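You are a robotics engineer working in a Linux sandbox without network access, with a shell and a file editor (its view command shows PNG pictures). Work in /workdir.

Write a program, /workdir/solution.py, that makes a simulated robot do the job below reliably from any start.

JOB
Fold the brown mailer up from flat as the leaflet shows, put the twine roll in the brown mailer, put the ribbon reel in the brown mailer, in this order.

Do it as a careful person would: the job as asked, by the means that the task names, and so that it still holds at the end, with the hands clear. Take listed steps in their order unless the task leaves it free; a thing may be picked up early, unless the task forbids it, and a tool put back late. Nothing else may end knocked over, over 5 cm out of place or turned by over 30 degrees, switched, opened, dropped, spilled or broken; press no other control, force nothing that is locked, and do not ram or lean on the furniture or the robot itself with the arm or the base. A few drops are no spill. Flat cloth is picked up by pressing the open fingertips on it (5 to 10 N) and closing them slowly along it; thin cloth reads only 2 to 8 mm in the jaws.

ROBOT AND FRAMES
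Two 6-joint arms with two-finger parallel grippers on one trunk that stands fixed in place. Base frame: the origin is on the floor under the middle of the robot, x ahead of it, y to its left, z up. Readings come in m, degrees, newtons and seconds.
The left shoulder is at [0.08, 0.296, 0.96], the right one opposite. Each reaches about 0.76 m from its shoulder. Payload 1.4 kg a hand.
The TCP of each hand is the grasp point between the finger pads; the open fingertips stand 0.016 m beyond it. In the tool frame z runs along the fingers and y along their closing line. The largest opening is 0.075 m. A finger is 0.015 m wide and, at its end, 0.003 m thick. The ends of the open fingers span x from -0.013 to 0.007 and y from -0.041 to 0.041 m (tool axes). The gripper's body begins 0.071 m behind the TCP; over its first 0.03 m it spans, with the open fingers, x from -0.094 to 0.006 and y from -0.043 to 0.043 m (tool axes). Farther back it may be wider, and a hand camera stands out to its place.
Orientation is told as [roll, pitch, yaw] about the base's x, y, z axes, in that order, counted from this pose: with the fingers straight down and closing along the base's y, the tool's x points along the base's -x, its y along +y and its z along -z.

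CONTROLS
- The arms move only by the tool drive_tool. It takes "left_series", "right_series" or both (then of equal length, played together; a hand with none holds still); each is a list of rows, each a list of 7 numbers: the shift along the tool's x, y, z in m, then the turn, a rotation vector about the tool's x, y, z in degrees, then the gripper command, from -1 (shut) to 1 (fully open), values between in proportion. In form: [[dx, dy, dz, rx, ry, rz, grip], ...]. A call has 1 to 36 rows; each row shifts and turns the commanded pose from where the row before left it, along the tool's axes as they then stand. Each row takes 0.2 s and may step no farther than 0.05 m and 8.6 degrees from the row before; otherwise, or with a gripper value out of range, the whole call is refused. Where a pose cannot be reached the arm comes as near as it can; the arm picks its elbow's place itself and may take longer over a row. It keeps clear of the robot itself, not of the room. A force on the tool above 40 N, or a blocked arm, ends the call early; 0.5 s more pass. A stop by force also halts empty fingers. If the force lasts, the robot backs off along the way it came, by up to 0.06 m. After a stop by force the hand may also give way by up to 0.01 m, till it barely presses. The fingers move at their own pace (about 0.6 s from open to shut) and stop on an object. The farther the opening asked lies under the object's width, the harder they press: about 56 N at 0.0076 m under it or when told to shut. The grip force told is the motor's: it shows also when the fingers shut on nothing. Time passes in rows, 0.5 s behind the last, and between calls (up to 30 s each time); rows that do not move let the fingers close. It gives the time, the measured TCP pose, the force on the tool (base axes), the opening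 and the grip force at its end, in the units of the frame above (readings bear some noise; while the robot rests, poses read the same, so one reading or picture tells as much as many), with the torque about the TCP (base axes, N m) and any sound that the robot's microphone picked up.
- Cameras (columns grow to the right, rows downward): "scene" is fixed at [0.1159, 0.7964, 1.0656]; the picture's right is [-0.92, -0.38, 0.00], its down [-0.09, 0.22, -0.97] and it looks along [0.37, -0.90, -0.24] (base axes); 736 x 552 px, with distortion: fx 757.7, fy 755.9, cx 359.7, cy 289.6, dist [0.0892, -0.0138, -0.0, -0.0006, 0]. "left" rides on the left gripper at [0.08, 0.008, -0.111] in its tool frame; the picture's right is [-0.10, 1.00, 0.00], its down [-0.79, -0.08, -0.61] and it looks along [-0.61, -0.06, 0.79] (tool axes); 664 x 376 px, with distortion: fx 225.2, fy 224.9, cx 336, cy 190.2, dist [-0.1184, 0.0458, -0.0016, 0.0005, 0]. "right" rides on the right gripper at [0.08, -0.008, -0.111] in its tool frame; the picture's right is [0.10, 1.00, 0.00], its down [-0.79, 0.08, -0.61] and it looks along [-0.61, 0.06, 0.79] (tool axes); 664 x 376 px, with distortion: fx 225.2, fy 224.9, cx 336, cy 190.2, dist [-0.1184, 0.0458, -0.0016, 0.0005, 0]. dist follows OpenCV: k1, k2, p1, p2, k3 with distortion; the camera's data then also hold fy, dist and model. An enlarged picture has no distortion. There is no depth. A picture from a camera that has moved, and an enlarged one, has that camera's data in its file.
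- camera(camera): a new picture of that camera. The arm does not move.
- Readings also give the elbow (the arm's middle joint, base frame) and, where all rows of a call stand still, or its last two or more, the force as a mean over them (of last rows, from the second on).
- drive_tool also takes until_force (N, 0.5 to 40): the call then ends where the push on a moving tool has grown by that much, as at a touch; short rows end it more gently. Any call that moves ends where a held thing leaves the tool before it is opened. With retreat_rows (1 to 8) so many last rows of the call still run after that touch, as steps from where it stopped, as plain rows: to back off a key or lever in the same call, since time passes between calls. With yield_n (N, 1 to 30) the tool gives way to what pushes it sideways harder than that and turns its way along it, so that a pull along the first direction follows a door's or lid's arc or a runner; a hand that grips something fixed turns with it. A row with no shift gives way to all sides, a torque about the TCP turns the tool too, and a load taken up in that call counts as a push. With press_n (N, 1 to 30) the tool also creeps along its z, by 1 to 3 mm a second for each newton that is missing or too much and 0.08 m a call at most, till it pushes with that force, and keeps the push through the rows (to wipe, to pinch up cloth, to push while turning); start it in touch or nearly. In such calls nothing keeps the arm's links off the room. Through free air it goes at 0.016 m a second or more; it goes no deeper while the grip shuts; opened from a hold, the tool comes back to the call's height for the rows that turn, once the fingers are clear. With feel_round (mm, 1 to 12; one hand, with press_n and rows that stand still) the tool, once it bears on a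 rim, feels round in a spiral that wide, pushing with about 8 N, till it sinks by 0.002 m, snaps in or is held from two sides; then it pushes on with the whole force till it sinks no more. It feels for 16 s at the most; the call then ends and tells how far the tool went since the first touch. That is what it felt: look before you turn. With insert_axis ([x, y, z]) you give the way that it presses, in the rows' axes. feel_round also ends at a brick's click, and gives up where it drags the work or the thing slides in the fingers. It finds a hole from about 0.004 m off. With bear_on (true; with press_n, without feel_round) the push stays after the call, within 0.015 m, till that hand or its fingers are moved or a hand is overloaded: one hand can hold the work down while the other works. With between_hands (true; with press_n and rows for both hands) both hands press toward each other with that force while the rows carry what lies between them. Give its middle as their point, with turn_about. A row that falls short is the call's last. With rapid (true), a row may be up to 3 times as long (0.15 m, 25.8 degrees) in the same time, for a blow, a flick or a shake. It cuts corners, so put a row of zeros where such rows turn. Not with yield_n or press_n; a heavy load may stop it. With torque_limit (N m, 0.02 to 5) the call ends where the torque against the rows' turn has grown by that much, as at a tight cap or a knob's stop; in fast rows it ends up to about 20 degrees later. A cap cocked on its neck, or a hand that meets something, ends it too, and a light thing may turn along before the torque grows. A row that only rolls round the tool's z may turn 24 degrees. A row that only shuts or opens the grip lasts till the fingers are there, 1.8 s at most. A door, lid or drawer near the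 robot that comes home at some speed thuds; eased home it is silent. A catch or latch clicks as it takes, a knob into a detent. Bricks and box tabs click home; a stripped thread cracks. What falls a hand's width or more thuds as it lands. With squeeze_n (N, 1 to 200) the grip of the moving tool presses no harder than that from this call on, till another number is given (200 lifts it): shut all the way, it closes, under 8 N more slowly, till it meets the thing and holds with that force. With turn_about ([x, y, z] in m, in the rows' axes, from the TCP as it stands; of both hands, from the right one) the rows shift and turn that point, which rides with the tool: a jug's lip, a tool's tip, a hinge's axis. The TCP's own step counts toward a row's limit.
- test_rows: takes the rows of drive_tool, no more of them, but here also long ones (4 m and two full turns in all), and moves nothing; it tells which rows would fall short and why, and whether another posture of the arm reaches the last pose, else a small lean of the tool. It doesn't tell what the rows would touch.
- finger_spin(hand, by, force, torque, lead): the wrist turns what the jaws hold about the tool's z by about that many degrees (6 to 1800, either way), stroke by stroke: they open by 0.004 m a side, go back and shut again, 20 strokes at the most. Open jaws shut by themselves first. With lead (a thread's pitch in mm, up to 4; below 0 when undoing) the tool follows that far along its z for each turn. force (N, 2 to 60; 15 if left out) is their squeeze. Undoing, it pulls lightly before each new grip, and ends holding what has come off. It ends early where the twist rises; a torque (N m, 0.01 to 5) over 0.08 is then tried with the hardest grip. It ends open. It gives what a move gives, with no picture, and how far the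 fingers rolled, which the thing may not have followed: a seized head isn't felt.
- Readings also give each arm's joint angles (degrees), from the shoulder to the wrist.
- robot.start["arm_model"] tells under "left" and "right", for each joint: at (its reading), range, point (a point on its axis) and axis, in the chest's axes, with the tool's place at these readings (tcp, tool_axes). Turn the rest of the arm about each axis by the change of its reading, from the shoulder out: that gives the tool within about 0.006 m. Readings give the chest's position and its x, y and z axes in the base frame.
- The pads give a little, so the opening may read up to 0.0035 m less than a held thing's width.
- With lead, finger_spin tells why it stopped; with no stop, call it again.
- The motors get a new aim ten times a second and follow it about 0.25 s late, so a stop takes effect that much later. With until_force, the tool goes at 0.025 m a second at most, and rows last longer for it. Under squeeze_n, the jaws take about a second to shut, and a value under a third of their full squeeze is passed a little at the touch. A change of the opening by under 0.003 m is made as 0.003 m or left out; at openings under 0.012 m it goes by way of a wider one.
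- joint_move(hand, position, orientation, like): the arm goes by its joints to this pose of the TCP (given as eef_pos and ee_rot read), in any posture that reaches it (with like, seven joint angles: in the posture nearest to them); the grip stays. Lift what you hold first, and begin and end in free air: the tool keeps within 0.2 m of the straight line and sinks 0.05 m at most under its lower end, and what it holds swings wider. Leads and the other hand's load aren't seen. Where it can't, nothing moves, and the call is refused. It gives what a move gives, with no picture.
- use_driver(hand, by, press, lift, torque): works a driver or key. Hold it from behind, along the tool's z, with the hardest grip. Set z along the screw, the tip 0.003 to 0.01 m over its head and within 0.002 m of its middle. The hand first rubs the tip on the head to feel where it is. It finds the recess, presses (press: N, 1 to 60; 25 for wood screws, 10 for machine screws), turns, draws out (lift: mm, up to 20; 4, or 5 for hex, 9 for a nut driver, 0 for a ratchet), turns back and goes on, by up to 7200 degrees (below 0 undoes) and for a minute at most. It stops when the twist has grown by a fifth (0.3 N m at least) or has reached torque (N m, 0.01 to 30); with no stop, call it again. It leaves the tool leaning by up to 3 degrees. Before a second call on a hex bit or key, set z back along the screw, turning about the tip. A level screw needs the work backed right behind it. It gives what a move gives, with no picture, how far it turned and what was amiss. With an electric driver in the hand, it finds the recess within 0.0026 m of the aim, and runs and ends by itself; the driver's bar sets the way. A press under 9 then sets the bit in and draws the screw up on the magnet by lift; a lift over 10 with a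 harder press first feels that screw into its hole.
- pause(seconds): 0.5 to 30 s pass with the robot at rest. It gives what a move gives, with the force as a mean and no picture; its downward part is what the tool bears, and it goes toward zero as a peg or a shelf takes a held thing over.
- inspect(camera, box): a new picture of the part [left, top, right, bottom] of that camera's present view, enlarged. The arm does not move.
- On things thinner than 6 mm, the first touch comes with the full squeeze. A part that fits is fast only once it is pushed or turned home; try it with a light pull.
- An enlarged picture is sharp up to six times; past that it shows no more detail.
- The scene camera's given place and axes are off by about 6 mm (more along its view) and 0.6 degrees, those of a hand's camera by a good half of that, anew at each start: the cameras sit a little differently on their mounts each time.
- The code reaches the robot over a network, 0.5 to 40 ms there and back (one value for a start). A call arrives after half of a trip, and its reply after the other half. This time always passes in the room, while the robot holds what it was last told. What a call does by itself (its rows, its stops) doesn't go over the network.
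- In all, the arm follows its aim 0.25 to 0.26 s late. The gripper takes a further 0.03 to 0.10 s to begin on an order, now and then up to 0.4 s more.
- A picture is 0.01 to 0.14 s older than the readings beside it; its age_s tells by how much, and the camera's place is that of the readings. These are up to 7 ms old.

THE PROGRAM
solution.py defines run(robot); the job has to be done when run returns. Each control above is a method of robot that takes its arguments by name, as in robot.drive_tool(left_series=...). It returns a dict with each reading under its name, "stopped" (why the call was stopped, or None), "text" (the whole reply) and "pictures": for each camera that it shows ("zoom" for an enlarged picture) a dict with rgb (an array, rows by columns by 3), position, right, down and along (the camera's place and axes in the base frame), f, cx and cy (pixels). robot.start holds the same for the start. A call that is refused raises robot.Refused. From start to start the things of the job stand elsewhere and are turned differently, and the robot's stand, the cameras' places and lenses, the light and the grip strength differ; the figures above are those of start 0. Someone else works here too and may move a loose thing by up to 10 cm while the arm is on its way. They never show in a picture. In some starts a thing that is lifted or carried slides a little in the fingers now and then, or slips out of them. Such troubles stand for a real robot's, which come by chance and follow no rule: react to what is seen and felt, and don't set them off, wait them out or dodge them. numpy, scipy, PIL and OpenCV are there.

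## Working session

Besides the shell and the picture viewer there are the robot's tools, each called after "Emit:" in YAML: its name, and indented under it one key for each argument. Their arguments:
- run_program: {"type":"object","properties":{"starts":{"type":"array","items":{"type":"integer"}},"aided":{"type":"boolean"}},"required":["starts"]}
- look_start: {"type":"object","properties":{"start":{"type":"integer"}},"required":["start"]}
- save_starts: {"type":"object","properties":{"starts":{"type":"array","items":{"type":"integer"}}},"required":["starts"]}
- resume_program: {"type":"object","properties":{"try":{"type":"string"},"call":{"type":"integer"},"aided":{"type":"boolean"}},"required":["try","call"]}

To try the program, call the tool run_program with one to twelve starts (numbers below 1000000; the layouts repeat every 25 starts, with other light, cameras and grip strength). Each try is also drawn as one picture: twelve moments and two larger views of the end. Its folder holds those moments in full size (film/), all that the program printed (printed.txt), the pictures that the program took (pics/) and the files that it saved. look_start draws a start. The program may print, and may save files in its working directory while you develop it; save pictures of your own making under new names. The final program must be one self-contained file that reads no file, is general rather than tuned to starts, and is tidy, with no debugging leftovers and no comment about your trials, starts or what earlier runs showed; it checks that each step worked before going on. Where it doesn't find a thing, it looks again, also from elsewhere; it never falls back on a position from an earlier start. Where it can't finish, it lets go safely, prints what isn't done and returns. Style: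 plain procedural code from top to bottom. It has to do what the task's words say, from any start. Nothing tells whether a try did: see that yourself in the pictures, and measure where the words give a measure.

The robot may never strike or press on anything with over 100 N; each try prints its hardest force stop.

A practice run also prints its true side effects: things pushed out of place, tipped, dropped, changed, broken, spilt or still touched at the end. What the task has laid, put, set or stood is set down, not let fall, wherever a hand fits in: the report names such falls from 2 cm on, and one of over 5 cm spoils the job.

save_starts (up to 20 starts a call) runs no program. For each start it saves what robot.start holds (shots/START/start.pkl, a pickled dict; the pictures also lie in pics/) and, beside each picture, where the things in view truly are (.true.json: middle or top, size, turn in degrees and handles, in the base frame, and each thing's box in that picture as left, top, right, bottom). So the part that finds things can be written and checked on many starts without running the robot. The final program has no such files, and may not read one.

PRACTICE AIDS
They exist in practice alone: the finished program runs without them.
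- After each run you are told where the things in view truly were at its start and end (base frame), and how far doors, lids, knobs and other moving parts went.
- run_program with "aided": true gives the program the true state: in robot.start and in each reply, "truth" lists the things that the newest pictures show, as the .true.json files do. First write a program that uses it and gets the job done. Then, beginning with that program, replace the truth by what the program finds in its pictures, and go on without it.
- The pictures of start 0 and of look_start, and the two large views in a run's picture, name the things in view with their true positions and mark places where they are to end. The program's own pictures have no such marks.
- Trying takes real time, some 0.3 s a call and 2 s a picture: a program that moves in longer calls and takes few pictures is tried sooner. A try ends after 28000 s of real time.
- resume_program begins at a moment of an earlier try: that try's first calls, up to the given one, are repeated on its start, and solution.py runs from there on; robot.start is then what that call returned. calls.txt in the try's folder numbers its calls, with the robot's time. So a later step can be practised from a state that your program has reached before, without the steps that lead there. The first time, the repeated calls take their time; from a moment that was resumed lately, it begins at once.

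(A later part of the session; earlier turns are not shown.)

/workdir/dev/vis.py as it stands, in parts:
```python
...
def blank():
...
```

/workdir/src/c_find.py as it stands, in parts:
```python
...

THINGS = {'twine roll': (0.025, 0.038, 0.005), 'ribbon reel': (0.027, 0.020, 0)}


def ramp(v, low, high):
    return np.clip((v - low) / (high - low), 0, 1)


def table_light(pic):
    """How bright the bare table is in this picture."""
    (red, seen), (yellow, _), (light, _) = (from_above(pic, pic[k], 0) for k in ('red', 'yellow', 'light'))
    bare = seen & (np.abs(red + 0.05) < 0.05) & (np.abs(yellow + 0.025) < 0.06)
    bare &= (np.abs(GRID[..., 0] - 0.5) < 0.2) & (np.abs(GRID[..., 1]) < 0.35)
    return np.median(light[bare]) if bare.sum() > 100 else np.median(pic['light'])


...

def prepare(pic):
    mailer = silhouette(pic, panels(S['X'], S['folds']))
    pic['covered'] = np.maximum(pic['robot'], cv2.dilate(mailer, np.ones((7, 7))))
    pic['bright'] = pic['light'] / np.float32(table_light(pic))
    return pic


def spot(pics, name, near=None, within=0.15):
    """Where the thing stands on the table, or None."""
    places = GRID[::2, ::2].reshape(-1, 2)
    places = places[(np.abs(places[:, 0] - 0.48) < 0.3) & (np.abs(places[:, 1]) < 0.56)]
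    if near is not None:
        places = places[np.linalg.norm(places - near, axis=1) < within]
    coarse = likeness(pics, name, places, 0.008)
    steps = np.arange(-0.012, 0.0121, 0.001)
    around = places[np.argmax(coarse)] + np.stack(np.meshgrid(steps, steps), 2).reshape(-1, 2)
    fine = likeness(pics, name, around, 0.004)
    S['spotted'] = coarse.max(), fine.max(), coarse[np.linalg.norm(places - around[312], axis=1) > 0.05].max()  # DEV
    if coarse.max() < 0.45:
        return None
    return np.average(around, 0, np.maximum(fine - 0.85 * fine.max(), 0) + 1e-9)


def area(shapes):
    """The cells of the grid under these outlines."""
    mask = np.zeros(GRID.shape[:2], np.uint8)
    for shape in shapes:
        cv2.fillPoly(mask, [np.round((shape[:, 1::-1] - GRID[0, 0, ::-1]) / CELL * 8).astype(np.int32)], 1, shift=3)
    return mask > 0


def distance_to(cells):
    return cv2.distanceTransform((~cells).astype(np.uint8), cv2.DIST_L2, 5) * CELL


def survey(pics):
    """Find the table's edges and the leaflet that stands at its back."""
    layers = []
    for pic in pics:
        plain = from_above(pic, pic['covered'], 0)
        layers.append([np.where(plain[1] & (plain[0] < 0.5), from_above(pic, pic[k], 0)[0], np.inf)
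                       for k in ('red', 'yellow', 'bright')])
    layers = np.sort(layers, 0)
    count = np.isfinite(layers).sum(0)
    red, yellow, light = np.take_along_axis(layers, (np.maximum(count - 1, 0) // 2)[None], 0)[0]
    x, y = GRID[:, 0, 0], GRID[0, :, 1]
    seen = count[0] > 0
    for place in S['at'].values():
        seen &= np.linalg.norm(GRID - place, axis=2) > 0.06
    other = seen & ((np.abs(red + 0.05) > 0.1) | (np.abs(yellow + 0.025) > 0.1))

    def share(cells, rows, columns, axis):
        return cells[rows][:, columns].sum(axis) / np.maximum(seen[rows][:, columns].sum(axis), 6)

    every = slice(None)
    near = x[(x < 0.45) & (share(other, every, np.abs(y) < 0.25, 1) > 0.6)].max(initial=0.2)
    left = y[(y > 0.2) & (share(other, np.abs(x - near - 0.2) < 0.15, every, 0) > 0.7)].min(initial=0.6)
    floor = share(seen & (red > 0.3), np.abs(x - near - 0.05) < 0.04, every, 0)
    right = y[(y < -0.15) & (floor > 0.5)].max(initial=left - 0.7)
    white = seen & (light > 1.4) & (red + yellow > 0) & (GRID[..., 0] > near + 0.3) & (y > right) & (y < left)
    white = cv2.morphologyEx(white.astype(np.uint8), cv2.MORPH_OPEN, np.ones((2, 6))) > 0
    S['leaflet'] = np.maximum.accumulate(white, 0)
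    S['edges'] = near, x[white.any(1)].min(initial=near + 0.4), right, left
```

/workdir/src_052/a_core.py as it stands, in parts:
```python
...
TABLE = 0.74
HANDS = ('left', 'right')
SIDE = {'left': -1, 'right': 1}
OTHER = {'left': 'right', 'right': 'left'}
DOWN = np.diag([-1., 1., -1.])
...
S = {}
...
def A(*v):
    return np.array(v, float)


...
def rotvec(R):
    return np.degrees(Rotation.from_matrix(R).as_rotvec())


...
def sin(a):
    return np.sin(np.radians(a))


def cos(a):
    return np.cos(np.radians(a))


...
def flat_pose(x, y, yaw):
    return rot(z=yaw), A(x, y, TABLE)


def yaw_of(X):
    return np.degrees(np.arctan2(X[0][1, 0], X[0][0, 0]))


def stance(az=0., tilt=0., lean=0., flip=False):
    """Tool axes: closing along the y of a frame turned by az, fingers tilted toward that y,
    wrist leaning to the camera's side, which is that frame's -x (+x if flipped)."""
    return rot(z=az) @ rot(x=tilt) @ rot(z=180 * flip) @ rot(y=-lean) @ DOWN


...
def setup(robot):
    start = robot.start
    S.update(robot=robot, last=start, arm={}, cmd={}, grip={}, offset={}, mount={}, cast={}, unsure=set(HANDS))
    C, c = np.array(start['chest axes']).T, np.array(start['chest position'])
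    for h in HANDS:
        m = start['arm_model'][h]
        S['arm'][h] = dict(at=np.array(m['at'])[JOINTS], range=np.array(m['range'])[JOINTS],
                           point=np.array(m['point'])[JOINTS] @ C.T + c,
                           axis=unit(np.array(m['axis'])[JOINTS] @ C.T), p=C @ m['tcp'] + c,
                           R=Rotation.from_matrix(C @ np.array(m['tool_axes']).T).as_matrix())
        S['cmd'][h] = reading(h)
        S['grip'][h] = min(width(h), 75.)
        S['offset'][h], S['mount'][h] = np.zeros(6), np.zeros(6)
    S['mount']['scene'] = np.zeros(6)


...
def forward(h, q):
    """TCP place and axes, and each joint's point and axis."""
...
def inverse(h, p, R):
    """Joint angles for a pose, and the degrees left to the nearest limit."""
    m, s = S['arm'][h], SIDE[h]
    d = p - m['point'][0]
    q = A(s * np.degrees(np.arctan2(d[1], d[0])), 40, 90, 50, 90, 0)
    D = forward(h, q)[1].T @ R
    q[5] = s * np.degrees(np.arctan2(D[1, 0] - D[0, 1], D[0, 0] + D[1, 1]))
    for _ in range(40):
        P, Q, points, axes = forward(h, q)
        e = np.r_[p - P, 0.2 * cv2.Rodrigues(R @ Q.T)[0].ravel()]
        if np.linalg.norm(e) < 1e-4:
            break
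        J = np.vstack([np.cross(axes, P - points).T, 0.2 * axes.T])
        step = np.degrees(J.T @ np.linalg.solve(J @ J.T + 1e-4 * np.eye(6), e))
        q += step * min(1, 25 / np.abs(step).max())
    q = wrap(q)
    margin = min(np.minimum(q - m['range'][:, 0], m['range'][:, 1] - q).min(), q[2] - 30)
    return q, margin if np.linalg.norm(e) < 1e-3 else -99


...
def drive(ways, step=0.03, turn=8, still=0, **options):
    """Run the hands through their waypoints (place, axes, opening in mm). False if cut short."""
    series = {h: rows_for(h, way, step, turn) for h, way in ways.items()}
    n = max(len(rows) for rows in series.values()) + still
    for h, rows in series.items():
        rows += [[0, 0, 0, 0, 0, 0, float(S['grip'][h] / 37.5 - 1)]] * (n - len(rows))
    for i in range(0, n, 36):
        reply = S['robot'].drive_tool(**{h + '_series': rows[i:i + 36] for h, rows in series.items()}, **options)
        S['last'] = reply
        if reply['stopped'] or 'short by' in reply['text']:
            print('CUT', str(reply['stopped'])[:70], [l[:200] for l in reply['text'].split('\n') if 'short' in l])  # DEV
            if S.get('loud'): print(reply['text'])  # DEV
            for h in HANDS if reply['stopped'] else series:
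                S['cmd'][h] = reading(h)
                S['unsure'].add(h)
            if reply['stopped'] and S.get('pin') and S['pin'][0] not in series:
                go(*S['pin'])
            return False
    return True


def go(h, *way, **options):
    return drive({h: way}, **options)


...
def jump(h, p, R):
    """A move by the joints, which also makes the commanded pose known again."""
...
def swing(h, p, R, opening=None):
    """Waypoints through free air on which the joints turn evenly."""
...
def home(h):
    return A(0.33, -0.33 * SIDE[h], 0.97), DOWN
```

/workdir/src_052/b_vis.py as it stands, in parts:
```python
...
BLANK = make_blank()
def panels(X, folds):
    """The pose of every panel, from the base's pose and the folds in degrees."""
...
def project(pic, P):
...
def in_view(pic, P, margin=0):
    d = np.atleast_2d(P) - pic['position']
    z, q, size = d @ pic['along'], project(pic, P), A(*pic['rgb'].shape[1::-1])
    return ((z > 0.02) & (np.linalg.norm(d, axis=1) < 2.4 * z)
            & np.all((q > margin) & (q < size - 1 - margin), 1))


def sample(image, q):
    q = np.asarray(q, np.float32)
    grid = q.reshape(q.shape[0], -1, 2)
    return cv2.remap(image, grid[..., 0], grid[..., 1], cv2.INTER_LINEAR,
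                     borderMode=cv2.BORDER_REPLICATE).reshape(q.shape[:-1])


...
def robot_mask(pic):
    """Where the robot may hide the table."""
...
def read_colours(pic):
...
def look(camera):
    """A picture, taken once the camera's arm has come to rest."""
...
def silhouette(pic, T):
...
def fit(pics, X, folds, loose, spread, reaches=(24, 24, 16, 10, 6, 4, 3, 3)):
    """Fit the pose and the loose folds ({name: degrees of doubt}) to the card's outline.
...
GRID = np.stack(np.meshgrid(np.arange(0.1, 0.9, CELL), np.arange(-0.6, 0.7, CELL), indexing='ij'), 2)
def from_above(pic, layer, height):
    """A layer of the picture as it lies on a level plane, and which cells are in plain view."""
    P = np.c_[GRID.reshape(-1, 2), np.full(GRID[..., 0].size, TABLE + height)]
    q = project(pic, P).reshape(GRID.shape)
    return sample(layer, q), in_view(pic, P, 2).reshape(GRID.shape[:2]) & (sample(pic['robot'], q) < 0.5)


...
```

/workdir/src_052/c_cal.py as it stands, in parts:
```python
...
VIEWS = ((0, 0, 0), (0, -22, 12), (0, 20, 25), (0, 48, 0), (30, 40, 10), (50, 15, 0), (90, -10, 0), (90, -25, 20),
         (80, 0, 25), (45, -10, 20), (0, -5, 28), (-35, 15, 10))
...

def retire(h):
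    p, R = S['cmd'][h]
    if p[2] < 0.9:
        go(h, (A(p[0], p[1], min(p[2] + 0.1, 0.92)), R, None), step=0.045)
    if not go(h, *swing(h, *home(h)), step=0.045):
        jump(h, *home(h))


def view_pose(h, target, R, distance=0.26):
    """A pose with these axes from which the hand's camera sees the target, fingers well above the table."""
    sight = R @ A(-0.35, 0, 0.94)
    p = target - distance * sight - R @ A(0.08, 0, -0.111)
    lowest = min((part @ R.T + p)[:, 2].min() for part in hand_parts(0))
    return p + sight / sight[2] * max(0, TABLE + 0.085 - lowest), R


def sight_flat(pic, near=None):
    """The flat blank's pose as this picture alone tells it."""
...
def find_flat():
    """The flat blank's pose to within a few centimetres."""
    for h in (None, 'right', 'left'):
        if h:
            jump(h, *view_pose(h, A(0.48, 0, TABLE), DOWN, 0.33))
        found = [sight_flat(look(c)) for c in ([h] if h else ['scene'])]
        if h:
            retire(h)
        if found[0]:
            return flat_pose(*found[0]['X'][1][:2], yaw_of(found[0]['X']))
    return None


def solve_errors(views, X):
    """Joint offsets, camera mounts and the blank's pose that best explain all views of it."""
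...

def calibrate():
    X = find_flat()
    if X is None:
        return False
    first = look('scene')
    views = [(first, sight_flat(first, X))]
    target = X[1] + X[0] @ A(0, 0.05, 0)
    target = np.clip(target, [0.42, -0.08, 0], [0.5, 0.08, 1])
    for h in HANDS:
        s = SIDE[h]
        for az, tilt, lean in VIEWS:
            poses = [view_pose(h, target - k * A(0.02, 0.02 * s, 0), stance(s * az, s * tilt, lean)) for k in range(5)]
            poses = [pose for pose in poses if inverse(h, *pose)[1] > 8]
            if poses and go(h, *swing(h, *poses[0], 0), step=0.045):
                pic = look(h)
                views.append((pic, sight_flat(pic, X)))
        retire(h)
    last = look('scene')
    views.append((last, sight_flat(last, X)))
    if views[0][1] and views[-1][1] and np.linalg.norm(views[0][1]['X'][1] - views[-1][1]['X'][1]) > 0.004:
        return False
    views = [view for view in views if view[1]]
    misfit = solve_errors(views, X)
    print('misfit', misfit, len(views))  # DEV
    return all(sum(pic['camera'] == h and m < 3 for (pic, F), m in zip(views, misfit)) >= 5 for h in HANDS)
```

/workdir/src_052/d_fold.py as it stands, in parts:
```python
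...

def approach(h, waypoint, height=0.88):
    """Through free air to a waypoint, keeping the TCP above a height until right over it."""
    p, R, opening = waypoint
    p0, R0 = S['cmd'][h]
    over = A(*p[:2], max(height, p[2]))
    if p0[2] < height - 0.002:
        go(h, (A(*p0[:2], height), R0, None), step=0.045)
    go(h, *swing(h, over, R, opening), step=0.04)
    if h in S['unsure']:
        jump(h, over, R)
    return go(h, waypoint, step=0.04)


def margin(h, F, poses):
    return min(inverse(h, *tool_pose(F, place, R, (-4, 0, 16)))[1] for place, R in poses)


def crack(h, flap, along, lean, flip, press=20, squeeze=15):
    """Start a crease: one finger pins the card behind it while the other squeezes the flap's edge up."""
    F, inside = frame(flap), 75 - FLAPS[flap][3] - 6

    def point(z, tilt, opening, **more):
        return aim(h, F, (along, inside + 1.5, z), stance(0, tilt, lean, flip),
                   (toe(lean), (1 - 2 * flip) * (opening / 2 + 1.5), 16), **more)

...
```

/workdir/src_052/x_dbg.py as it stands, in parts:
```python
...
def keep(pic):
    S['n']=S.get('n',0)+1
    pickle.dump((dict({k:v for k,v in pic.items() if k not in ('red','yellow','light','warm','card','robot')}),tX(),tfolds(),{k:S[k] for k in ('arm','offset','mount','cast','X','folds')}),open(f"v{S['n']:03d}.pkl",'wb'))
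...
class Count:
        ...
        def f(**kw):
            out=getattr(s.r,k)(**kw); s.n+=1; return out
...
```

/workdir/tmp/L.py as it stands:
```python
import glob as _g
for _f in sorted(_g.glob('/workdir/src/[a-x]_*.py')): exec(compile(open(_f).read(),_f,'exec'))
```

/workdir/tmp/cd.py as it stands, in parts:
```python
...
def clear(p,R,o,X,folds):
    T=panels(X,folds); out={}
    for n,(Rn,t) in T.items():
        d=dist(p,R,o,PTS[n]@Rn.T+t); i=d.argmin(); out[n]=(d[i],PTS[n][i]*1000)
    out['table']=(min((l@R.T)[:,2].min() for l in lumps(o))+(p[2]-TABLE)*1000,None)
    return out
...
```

```bash
cd /workdir && python3 - <<'EOF'
import re
s=open('src/a_core.py').read()
s=s.replace("""    margin = min(np.minimum(q - m['range'][:, 0], m['range'][:, 1] - q).min(), q[2] - 30)
    return q, margin if np.linalg.norm(e) < 1e-3 else -99""","""    off_trunk = min((p + R @ A(0.1, 0, -0.12))[0] - 0.14, points[4, 0] - 0.16)
    spare = min(np.minimum(q - m['range'][:, 0], m['range'][:, 1] - q).min(), q[2] - 30, 500 * off_trunk)
    return q, spare if np.linalg.norm(e) < 1e-3 else -99""")
s=s.replace("""    S.update(robot=robot, last=start, arm={}, cmd={}, grip={}, offset={}, mount={}, cast={}, unsure=set(HANDS))
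""","""    S.clear()
    S.update(robot=robot, last=start, arm={}, cmd={}, grip={}, offset={}, mount={}, cast={}, unsure=set(HANDS),
             folds={}, at={}, pin=None, clicks=0)
""")
s=s.replace("""        S['last'] = reply
        if reply['stopped']""","""        S['last'] = reply
        S['clicks'] += any('heard' in line and 'click' in line for line in reply['text'].split('\\n'))
        if reply['stopped']""")
s=s.replace("S.get('pin') and","S['pin'] and")
s=s.replace("print('CUT', str(reply['stopped'])[:70], [l[:200] for l in reply['text'].split('\\n') if 'short' in l])  # DEV","print('CUT', str(reply['stopped'])[:70], [l[55:170] for l in reply['text'].split('\\n') if 'short' in l])  # DEV")
s=s.replace("""S = {}
""","""S = {}


class Stuck(Exception):
    \"\"\"A step did not work, however often it was tried.\"\"\"
""",1)
s+='''

def approach(h, waypoint, height=0.88):
    """Through free air to a waypoint, keeping the TCP above a height until right over it."""
    p, R, opening = waypoint
    p0, R0 = S['cmd'][h]
    over = A(*p[:2], max(height, p[2]))
    if np.linalg.norm((p - p0)[:2]) > 0.03 or np.linalg.norm(rotvec(R0.T @ R)) > 20 or h in S['unsure']:
        if p0[2] < height - 0.002:
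            go(h, (A(*p0[:2], height), R0, None), step=0.045)
        go(h, *swing(h, over, R, opening), step=0.04)
        if h in S['unsure']:
            jump(h, over, R)
    return go(h, waypoint, step=0.04)


def retire(h):
    p, R = S['cmd'][h]
    if p[2] < 0.9:
        go(h, (A(p[0], p[1], min(p[2] + 0.1, 0.92)), R, None), step=0.045)
    go(h, *swing(h, *home(h), 0), step=0.045)
    if h in S['unsure']:
        jump(h, *home(h))
'''
open('src/a_core.py','w').write(s)

s=open('src/c_cal.py').read()
a=s.index('def retire'); b=s.index('def view_pose'); s=s[:a]+s[b:]
a=s.index('def calibrate')
s=s[:a]+'''def calibrate():
    """Learn the errors of arms and cameras from many views of the flat blank. False if it moved meanwhile."""
    X = find_flat()
    if X is None:
        return False
    first = look('scene')
    views = [(first, sight_flat(first, X))]
    target = np.clip(X[1] + X[0] @ A(0, 0.05, 0), [0.42, -0.08, 0], [0.5, 0.08, 1])
    for h in HANDS:
        s = SIDE[h]
        for az, tilt, lean in VIEWS:
            poses = [view_pose(h, target - k * A(0.02, 0.02 * s, 0), stance(s * az, s * tilt, lean)) for k in range(5)]
            poses = [pose for pose in poses if inverse(h, *pose)[1] > 8]
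            if poses and go(h, *swing(h, *poses[0], 0), step=0.045):
                pic = look(h)
                views.append((pic, sight_flat(pic, X)))
        retire(h)
    last = look('scene')
    views.append((last, sight_flat(last, X)))
    if views[0][1] and views[-1][1]:
        before, after = (project(last, BLANK['base']['points'] @ F['X'][0].T + F['X'][1]) for _, F in (views[0], views[-1]))
        if np.linalg.norm(after - before, axis=1).mean() > 2.5:
            return False
    views = [view for view in views if view[1]]
    if len(views) < 10:
        return False
    misfit = solve_errors(views, X)
    print('misfit', np.round(np.sort(misfit)[-4:], 1), len(views))  # DEV
    return all(sum(pic['camera'] == h and m < 3 for (pic, F), m in zip(views, misfit)) >= 5 for h in HANDS)
'''
s=s.replace("""            jump(h, *view_pose(h, A(0.48, 0, TABLE), DOWN, 0.33))
        found = [sight_flat(look(c)) for c in ([h] if h else ['scene'])]
        if h:
            retire(h)
        if found[0]:
            return flat_pose(*found[0]['X'][1][:2], yaw_of(found[0]['X']))""","""            approach(h, (*view_pose(h, A(0.48, 0, TABLE), DOWN, 0.33), 0))
        F = sight_flat(look(h or 'scene'))
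        if h:
            retire(h)
        if F:
            return flat_pose(*F['X'][1][:2], yaw_of(F['X']))""")
open('src/c_cal.py','w').write(s)

s=open('src/c_find.py').read()
a=s.index('def table_light'); b=s.index('def area')
s=s[:a]+'''def prepare(pic):
    """Mark what the robot and the mailer cover in a picture."""
    mailer = silhouette(pic, panels(S['X'], S['folds']))
    pic['covered'] = np.maximum(pic['robot'], cv2.dilate(mailer, np.ones((7, 7))))
    return pic


def likeness(pic, name, places, gap):
    """From 0 to 1, how much the picture looks as if the thing stood at each of the places."""
    radius, height, rounding = THINGS[name]
    rim = A(*[(cos(a), sin(a), 0) for a in range(0, 360, 20)])
    foot = np.c_[places, np.full(len(places), TABLE)][:, None]
    behind = np.sum((pic['position'] - foot) * rim, 2) < radius
    level = foot + A(0, 0, 1) * np.where(behind, height - rounding, rounding)[..., None]
    points = np.stack([level + (radius - gap) * rim, level + (radius + gap) * rim,
                       foot + A(0, 0, height) + 0.45 * radius * rim], 1)
    q = project(pic, points.reshape(-1, 3)).reshape(*points.shape[:3], 2)
    seen = in_view(pic, points.reshape(-1, 3), 2).reshape(q.shape[:3]) & (sample(pic['covered'], q) < 0.5)
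    red, yellow, light = (sample(pic[k], q).transpose(1, 0, 2) for k in ('red', 'yellow', 'light'))
    light = np.log(light + 3)
    contrast = np.sqrt((red[0] - red[1]) ** 2 + (yellow[0] - yellow[1]) ** 2 + 0.04 * (light[0] - light[1]) ** 2)
    outline = ramp(contrast, 0.03, 0.1) * ramp(red[1], 0.04, 0) * ramp(yellow[1], 0.25, 0.18)
    if name == 'twine roll':
        top = ramp(red[2] + yellow[2], 0.15, 0.27) * ramp(red[2], 0.35, 0.28) * ramp(red[2], 0.03, 0.08)
    else:
        top = ramp(light[2] - np.median(light[1], 1)[:, None], -0.05, 0.15) * ramp(red[2], -0.025, 0)
        top *= ramp(yellow[2], 0.2, 0.15) * ramp(yellow[2], 0, 0.035)
    return np.prod([np.mean(valid * score, 1) / np.maximum(np.mean(valid, 1), 0.75)
                    for valid, score in ((seen[:, 0] & seen[:, 1], outline), (seen[:, 2], top))], 0)


def spot(pic, name, near=None):
    """How well the thing is seen, and where on the table."""
    places = GRID[::2, ::2].reshape(-1, 2)
    places = places[(np.abs(places[:, 0] - 0.48) < 0.3) & (np.abs(places[:, 1]) < 0.56)]
    if near is not None:
        places = places[np.linalg.norm(places - near, axis=1) < 0.15]
    coarse = likeness(pic, name, places, 0.008)
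    steps = np.arange(-0.012, 0.0121, 0.001)
    around = places[np.argmax(coarse)] + np.stack(np.meshgrid(steps, steps), 2).reshape(-1, 2)
    fine = likeness(pic, name, around, 0.004)
    return (coarse.max() + fine.max()) / 2, np.average(around, 0, np.maximum(fine - 0.85 * fine.max(), 0) + 1e-9)


def overview(h, x, y, lean):
    approach(h, (A(x, -SIDE[h] * y, 1), stance(0, 0, lean), 0))
    keep(prepare(look(h)))  # DEV
    return prepare(look(h))


def find_thing(name, pics=()):
    """Note where a thing stands, looking from more and more places until it is plainly seen."""
    found = [spot(pic, name) for pic in pics]
    for view in OVERVIEWS[2 if pics else 0:]:
        for h in HANDS if name == 'twine roll' else HANDS[::-1]:
            if not any(score > 0.8 for score, _ in found):
                found.append(spot(overview(h, *view), name))
                retire(h)
    score, place = max(found, key=lambda sighting: sighting[0])
    print('found', name, np.round([f[0] for f in found], 2), place * 1000, titem(name))  # DEV
    S['at'][name] = place
    return score > 0.6


'''+s[b:]
s=s.replace("""    keep(prepare(look(h)))  # DEV
    return prepare(look(h))""","""    return prepare(look(h))""")
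s=s.replace("0.020, 0)}\n","0.020, 0)}\nOVERVIEWS = ((0.34, 0.28, -10), (0.36, 0.28, 28), (0.42, 0.12, 5), (0.42, 0.4, 15))\n")
a=s.index('def survey')
s=s[:a]+'''def table_colours(pics):
    """The colours of the table's plane as most pictures show them, its brightness being 1."""
    views = []
    for pic in pics:
        covered, seen = from_above(pic, pic['covered'], 0)
        layers = np.array([from_above(pic, pic[k], 0)[0] for k in ('red', 'yellow', 'light')])
        seen &= covered < 0.5
        middle = seen & (np.abs(GRID[..., 0] - 0.48) < 0.14) & (np.abs(GRID[..., 1]) < 0.27)
        if middle.any():
            layers[2] /= np.median(layers[2][middle])
            views.append(np.where(seen, layers, np.inf))
    views = np.sort(views, 0)
    return np.take_along_axis(views, np.maximum(np.isfinite(views).sum(0) - 1, 0)[None] // 2, 0)[0]


def survey(pics):
    """Find the table's edges and the leaflet that stands at its back."""
    red, yellow, light = table_colours(pics)
    x, y, seen = GRID[:, 0, 0], GRID[0, :, 1], np.isfinite(red)
    for place in S['at'].values():
        seen &= np.linalg.norm(GRID - place, axis=2) > 0.06
    foreign = seen & ((np.abs(red + 0.05) > 0.1) | (np.abs(yellow + 0.025) > 0.1))

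    def share(cells, band, axis):
        return np.compress(band, cells, axis).sum(axis) / np.maximum(np.compress(band, seen, axis).sum(axis), 6)

    near = x[(x < 0.45) & (share(foreign, np.abs(y) < 0.25, 1) > 0.6)].max(initial=x[seen.any(1)][0])
    left = y[(y > 0.2) & (share(foreign, np.abs(x - near - 0.2) < 0.15, 0) > 0.7)].min(initial=0.6)
    floor = share(seen & (red > 0.3), np.abs(x - near - 0.06) < 0.04, 0) > 0.5
    right = y[(y < -0.15) & floor].max(initial=-1)
    right = right if right > -1 else min(place[1] for place in S['at'].values()) - 0.05
    white = seen & (light > 1.35) & (red + yellow > 0) & (GRID[..., 0] > near + 0.3) & (y > right) & (y < left)
    white = cv2.morphologyEx(white.astype(np.uint8), cv2.MORPH_OPEN, np.ones((2, 6))) > 0
    S['leaflet'] = np.maximum.accumulate(white, 0)
    S['edges'] = near, x[white.any(1)].min(initial=0.8), right, left


# ---------------------------------------------------------------- keeping track of the mailer

def match(pic, X, folds):
    loose = {name: 10 for name, angle in folds.items() if angle and not name.endswith('ear')}
    return fit([pic], X, folds, loose, (10, 10, 1.5, 0.3, 0.3, 4), (16, 12, 8, 6, 4, 3, 3))


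def merit(F):
    return F['hits'] * (1.5 - 0.5 / max(F['share'], 0.01))


def search_near(pic):
    """Poses within about 12 cm of the last known one whose outline covers the most card."""
    card, steps = (2 * pic['card'] - 1) * (1 - pic['robot']), np.arange(-0.12, 0.121, 0.024)
    poses = [flat_pose(S['X'][1][0] + dx, S['X'][1][1] + dy, yaw_of(S['X']) + turn)
             for dx in steps for dy in steps for turn in (-20, 0, 20)]
    return sorted(poses, key=lambda X: -np.sum(card * silhouette(pic, panels(X, S['folds']))))[:4]


def observe(h, *guesses):
    """Update the mailer's pose and folds from a new picture. The guesses are other ways that its flaps may stand.
    Tells how far it lay from where it was thought to be."""
    states = [{**S['folds'], **guess} for guess in ({}, *guesses)]
    for camera in (h, 'scene', OTHER[h]):
        pic = look(camera)
        best = max((match(pic, S['X'], folds) for folds in states), key=merit)
        if best['share'] < 0.7 and not S['pin']:
            best = max([best] + [match(pic, X, folds) for X in search_near(pic) for folds in states], key=merit)
        told(pic, best)  # DEV
        if best['share'] > 0.55 and best['hits'] > 40:
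            moved = np.linalg.norm((best['X'][1] - S['X'][1])[:2])
            S['X'], S['folds'] = flat_pose(*best['X'][1][:2], yaw_of(best['X'])), best['folds']
            return moved
    raise Stuck('the mailer is no longer seen as it should stand')
'''
open('src/c_find.py','w').write(s)
EOF
cat > tmp/v8.py <<'EOF'
exec(open('tmp/L.py').read())
import glob,json,sys,time
def load(f):
    pic,X,folds,D=pickle.load(open(f,'rb')); S.update(D); read_colours(pic); pic['robot']=robot_mask(pic); return prepare(pic)
for s in (0,2,4,11,12,16,17,18,21,23,24):
    items,(Q,d)=pickle.load(open(f'runs/053_start{s}/items.pkl','rb'))
    P={k:load(f'runs/053_start{s}/v{k:03d}.pkl') for k in (2,3,4,5)}
    S['at']={name:(Q@items[name]+d)[:2] for name in items}
    survey([P[k] for k in (2,3,4,5)]); print(s,'edges',np.round(S['edges'],3), [[round(spot(p,n)[0],2) for p in P.values()] for n in THINGS])
R=stance(0,0,25); p=A(.285,-.317,.83); q=inverse('right',p,R); print(q,forward('right',q[0])[2])
EOF
python3 tmp/v8.py
```

```text
0 edges [ 0.3   0.74 -0.3   0.48] [[np.float64(1.0), np.float64(1.0), np.float64(0.27), np.float64(0.2)], [np.float64(1.0), np.float64(1.0), np.float64(1.0), np.float64(1.0)]]
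2 edges [ 0.27  0.69 -0.46  0.29] [[np.float64(1.0), np.float64(0.35), np.float64(0.35), np.float64(0.4)], [np.float64(0.25), np.float64(0.43), np.float64(1.0), np.float64(0.36)]]
4 edges [ 0.34  0.67 -0.34  0.42] [[np.float64(0.4), np.float64(0.75), np.float64(0.6), np.float64(0.63)], [np.float64(0.95), np.float64(0.95), np.float64(1.0), np.float64(1.0)]]
11 edges [ 0.26  0.64 -0.4   0.36] [[np.float64(1.0), np.float64(0.27), np.float64(0.39), np.float64(0.36)], [np.float64(0.29), np.float64(0.49), np.float64(1.0), np.float64(0.28)]]
12 edges [ 0.3   0.74 -0.3   0.47] [[np.float64(0.53), np.float64(0.86), np.float64(0.38), np.float64(0.48)], [np.float64(0.99), np.float64(1.0), np.float64(1.0), np.float64(1.0)]]
16 edges [ 0.24  0.69 -0.32  0.44] [[np.float64(0.99), np.float64(0.89), np.float64(0.26), np.float64(0.4)], [np.float64(0.98), np.float64(0.99), np.float64(1.0), np.float64(1.0)]]
17 edges [ 0.25  0.71 -0.27  0.48] [[np.float64(1.0), np.float64(1.0), np.float64(0.36), np.float64(0.37)], [np.float64(0.97), np.float64(0.97), np.float64(1.0), np.float64(1.0)]]
18 edges [ 0.28  0.68 -0.26  0.5 ] [[np.float64(1.0), np.float64(1.0), np.float64(0.45), np.float64(0.48)], [np.float64(1.0), np.float64(1.0), np.float64(1.0), np.float64(1.0)]]
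21 edges [ 0.27  0.72 -0.41  0.34] [[np.float64(1.0), np.float64(1.0), np.float64(0.89), np.float64(0.49)], [np.float64(0.41), np.float64(0.39), np.float64(1.0), np.float64(0.6)]]
23 edges [ 0.26  0.63 -0.4   0.37] [[np.float64(1.0), np.float64(1.0), np.float64(0.38), np.float64(0.4)], [np.float64(0.27), np.float64(0.47), np.float64(0.66), np.float64(0.33)]]
24 edges [ 0.26  0.66 -0.31  0.44] [[np.float64(0.98), np.float64(0.33), np.float64(0.45), np.float64(0.43)], [np.float64(0.98), np.float64(0.77), np.float64(1.0), np.float64(1.0)]]
(array([ -5.04, -12.73, 153.27,  14.55,  87.89,  -4.55]), np.float64(1.8275149437255167)) [[ 0.06 -0.3   0.92]
 [ 0.08 -0.3   0.96]
 [ 0.02 -0.3   1.22]
 [ 0.22 -0.31  1.07]
 [ 0.29 -0.32  1.02]
 [ 0.27 -0.32  0.97]]
```

```bash
cd /workdir && ls && ls src tmp | head -150 && wc -l src/*.py
```

```text
dev
mk.sh
pics
runs
shots
solution.py
src
src_052
start0
tmp
src:
a_core.py
b_vis.py
c_cal.py
c_find.py
d_fold.py
x_dbg.py

tmp:
009_start10.pkl
009_start22.pkl
L.py
cd.py
col.py
col2.py
e1.py
e2.py
e3.py
e4.py
e5.py
e6.py
e7.py
e8.py
e9.py
e_cal.py
e_cal2.py
e_cal3.py
geo.py
it1.py
lay.py
lay2.py
m1.png
m2.png
mont.py
pl.py
rect.png
rect.py
sum.py
t1.py
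t2.py
t3.py
t4.py
t5.py
t6.py
u1.py
u2.py
u3.py
u4.py
u5.py
v1.py
v2.py
v3.py
v4.py
v5.py
v6.py
v7.py
v8.py
v9.py
zm.py
  240 src/a_core.py
  313 src/b_vis.py
  103 src/c_cal.py
  158 src/c_find.py
  368 src/d_fold.py
   85 src/x_dbg.py
 1267 total
```

```bash
cd /workdir && cat src/a_core.py
```

```text
import cv2
import numpy as np
from scipy.optimize import least_squares
from scipy.spatial.transform import Rotation

TABLE = 0.74
HANDS = ('left', 'right')
SIDE = {'left': -1, 'right': 1}
OTHER = {'left': 'right', 'right': 'left'}
DOWN = np.diag([-1., 1., -1.])
JOINTS = [0, 1, 3, 4, 5, 6]
STIFFNESS = np.array([80., 80., 80., 10., 10., 10.])
S = {}


class Stuck(Exception):
    """A step did not work, however often it was tried."""


# ---------------------------------------------------------------- geometry

def A(*v):
    return np.array(v, float)


def rot(x=0., y=0., z=0.):
    return cv2.Rodrigues(np.radians(A(x, y, z)))[0]


def rotvec(R):
    return np.degrees(Rotation.from_matrix(R).as_rotvec())


def wrap(a):
    return (a + 180) % 360 - 180


def sin(a):
    return np.sin(np.radians(a))


def cos(a):
    return np.cos(np.radians(a))


def unit(v):
    return v / (np.linalg.norm(v, axis=-1, keepdims=True) + 1e-12)


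def flat_pose(x, y, yaw):
    return rot(z=yaw), A(x, y, TABLE)


def yaw_of(X):
    return np.degrees(np.arctan2(X[0][1, 0], X[0][0, 0]))


def stance(az=0., tilt=0., lean=0., flip=False):
    """Tool axes: closing along the y of a frame turned by az, fingers tilted toward that y,
    wrist leaning to the camera's side, which is that frame's -x (+x if flipped)."""
    return rot(z=az) @ rot(x=tilt) @ rot(z=180 * flip) @ rot(y=-lean) @ DOWN


# ---------------------------------------------------------------- arms

def setup(robot):
    start = robot.start
    S.clear()
    S.update(robot=robot, last=start, arm={}, cmd={}, grip={}, offset={}, mount={}, cast={}, unsure=set(HANDS),
             folds={}, at={}, pin=None, clicks=0)
    C, c = np.array(start['chest axes']).T, np.array(start['chest position'])
    for h in HANDS:
        m = start['arm_model'][h]
        S['arm'][h] = dict(at=np.array(m['at'])[JOINTS], range=np.array(m['range'])[JOINTS],
                           point=np.array(m['point'])[JOINTS] @ C.T + c,
                           axis=unit(np.array(m['axis'])[JOINTS] @ C.T), p=C @ m['tcp'] + c,
                           R=Rotation.from_matrix(C @ np.array(m['tool_axes']).T).as_matrix())
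        S['cmd'][h] = reading(h)
        S['grip'][h] = min(width(h), 75.)
        S['offset'][h], S['mount'][h] = np.zeros(6), np.zeros(6)
    S['mount']['scene'] = np.zeros(6)


def reading(h):
    turn = Rotation.from_euler('xyz', S['last'][h + '_ee_rot'], degrees=True).as_matrix()
    return np.array(S['last'][h + '_eef_pos']), turn @ DOWN


def joints(h):
    return np.array(S['last'][h + '_joint angles'])[JOINTS]


def width(h):
    return S['last'][h + '_width'] * 1000


def forward(h, q):
    """TCP place and axes, and each joint's point and axis."""
    m = S['arm'][h]
    R, t, points, axes = np.eye(3), np.zeros(3), [], []
    for a, p, d in zip(m['axis'], m['point'], np.radians(q - m['at'])):
        points.append(R @ p + t)
        axes.append(R @ a)
        Q = cv2.Rodrigues(a * d)[0]
        t, R = t + R @ (p - Q @ p), R @ Q
    return R @ m['p'] + t, R @ m['R'], np.array(points), np.array(axes)


def inverse(h, p, R):
    """Joint angles for a pose, and the degrees left to the nearest limit."""
    m, s = S['arm'][h], SIDE[h]
    d = p - m['point'][0]
    q = A(s * np.degrees(np.arctan2(d[1], d[0])), 40, 90, 50, 90, 0)
    D = forward(h, q)[1].T @ R
    q[5] = s * np.degrees(np.arctan2(D[1, 0] - D[0, 1], D[0, 0] + D[1, 1]))
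    for _ in range(40):
        P, Q, points, axes = forward(h, q)
        e = np.r_[p - P, 0.2 * cv2.Rodrigues(R @ Q.T)[0].ravel()]
        if np.linalg.norm(e) < 1e-4:
            break
        J = np.vstack([np.cross(axes, P - points).T, 0.2 * axes.T])
        step = np.degrees(J.T @ np.linalg.solve(J @ J.T + 1e-4 * np.eye(6), e))
        q += step * min(1, 25 / np.abs(step).max())
    q = wrap(q)
    off_trunk = min((p + R @ A(0.1, 0, -0.12))[0] - 0.14, points[4, 0] - 0.16)
    spare = min(np.minimum(q - m['range'][:, 0], m['range'][:, 1] - q).min(), q[2] - 30, 500 * off_trunk)
    return q, spare if np.linalg.norm(e) < 1e-3 else -99


def shifted(h, q, pose, dq):
    """The pose, reached at joint angles q, after they have changed by dq."""
    (p0, R0), (p1, R1) = forward(h, q)[:2], forward(h, q + dq)[:2]
    return pose[0] + p1 - p0, R1 @ R0.T @ pose[1]


def true_pose(h):
    return shifted(h, joints(h), reading(h), S['offset'][h])


def command(h, p, R, push=None, at=None):
    """What to order so that the TCP truly stands at (p, R) while pushing with a force at a point."""
    q = inverse(h, p, R)[0]
    dq = -S['offset'][h]
    if push is not None:
        points, axes = forward(h, q)[2:]
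        dq = dq + np.degrees(np.cross(axes, at - points) @ push / STIFFNESS)
    return shifted(h, q, (p, R), dq)


def rows_for(h, way, step, turn):
    (p, R), rows = S['cmd'][h], []
    for q, Q, opening in way:
        spin = rotvec(R.T @ Q)
        n = int(max(1, np.ceil(np.linalg.norm(q - p) / step - 1e-6), np.ceil(np.linalg.norm(spin) / turn)))
        for grip in np.linspace(S['grip'][h], S['grip'][h] if opening is None else opening, n + 1)[1:]:
            rows.append([float(x) for x in (*(R.T @ (q - p) / n), *(spin / n), grip / 37.5 - 1)])
            R = R @ rot(*(spin / n))
        p, R, S['grip'][h] = q, Q, grip
    S['cmd'][h] = p, R
    return rows


def drive(ways, step=0.03, turn=8, still=0, **options):
    """Run the hands through their waypoints (place, axes, opening in mm). False if cut short."""
    series = {h: rows_for(h, way, step, turn) for h, way in ways.items()}
    n = max(len(rows) for rows in series.values()) + still
    for h, rows in series.items():
        rows += [[0, 0, 0, 0, 0, 0, float(S['grip'][h] / 37.5 - 1)]] * (n - len(rows))
    for i in range(0, n, 36):
        reply = S['robot'].drive_tool(**{h + '_series': rows[i:i + 36] for h, rows in series.items()}, **options)
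        S['last'] = reply
        S['clicks'] += any('heard' in line and 'click' in line for line in reply['text'].split('\n'))
        if reply['stopped'] or 'short by' in reply['text']:
            print('CUT', str(reply['stopped'])[:70], [l[55:170] for l in reply['text'].split('\n') if 'short' in l])  # DEV
            if S.get('loud'): print(reply['text'])  # DEV
            for h in HANDS if reply['stopped'] else series:
                S['cmd'][h] = reading(h)
                S['unsure'].add(h)
            if reply['stopped'] and S['pin'] and S['pin'][0] not in series:
                go(*S['pin'])
            return False
    return True


def go(h, *way, **options):
    return drive({h: way}, **options)


def set_grip(h, opening, **options):
    return go(h, (*S['cmd'][h], opening), **options)


def jump(h, p, R):
    """A move by the joints, which also makes the commanded pose known again."""
    angles = Rotation.from_matrix(R @ DOWN).as_euler('xyz', degrees=True)
    try:
        S['last'] = S['robot'].joint_move(hand=h, position=[float(x) for x in p],
                                          orientation=[float(x) for x in angles])
    except S['robot'].Refused as e:
        print('REFUSED', e)  # DEV
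        return False
    S['cmd'][h] = np.array(p), R
    S['unsure'].discard(h)
    return True


def swing(h, p, R, opening=None):
    """Waypoints through free air on which the joints turn evenly."""
    p0, R0 = S['cmd'][h]
    q0, q1 = inverse(h, p0, R0)[0], inverse(h, p, R)[0]
    n = int(max(np.abs(q1 - q0).max() / 6, np.linalg.norm(p - p0) / 0.035)) + 1
    way = [(p0 + (p - p0) * k / n, forward(h, q0 + (q1 - q0) * k / n)[1], opening) for k in range(1, n)]
    return way + [(p, R, opening)]


def home(h):
    return A(0.33, -0.33 * SIDE[h], 0.97), DOWN


def approach(h, waypoint, height=0.88):
    """Through free air to a waypoint, keeping the TCP above a height until right over it."""
    p, R, opening = waypoint
    p0, R0 = S['cmd'][h]
    over = A(*p[:2], max(height, p[2]))
    if np.linalg.norm((p - p0)[:2]) > 0.03 or np.linalg.norm(rotvec(R0.T @ R)) > 20 or h in S['unsure']:
        if p0[2] < height - 0.002:
            go(h, (A(*p0[:2], height), R0, None), step=0.045)
        go(h, *swing(h, over, R, opening), step=0.04)
        if h in S['unsure']:
            jump(h, over, R)
    return go(h, waypoint, step=0.04)


def retire(h):
    p, R = S['cmd'][h]
    if p[2] < 0.9:
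        go(h, (A(p[0], p[1], min(p[2] + 0.1, 0.92)), R, None), step=0.045)
    go(h, *swing(h, *home(h), 0), step=0.045)
    if h in S['unsure']:
        jump(h, *home(h))
```

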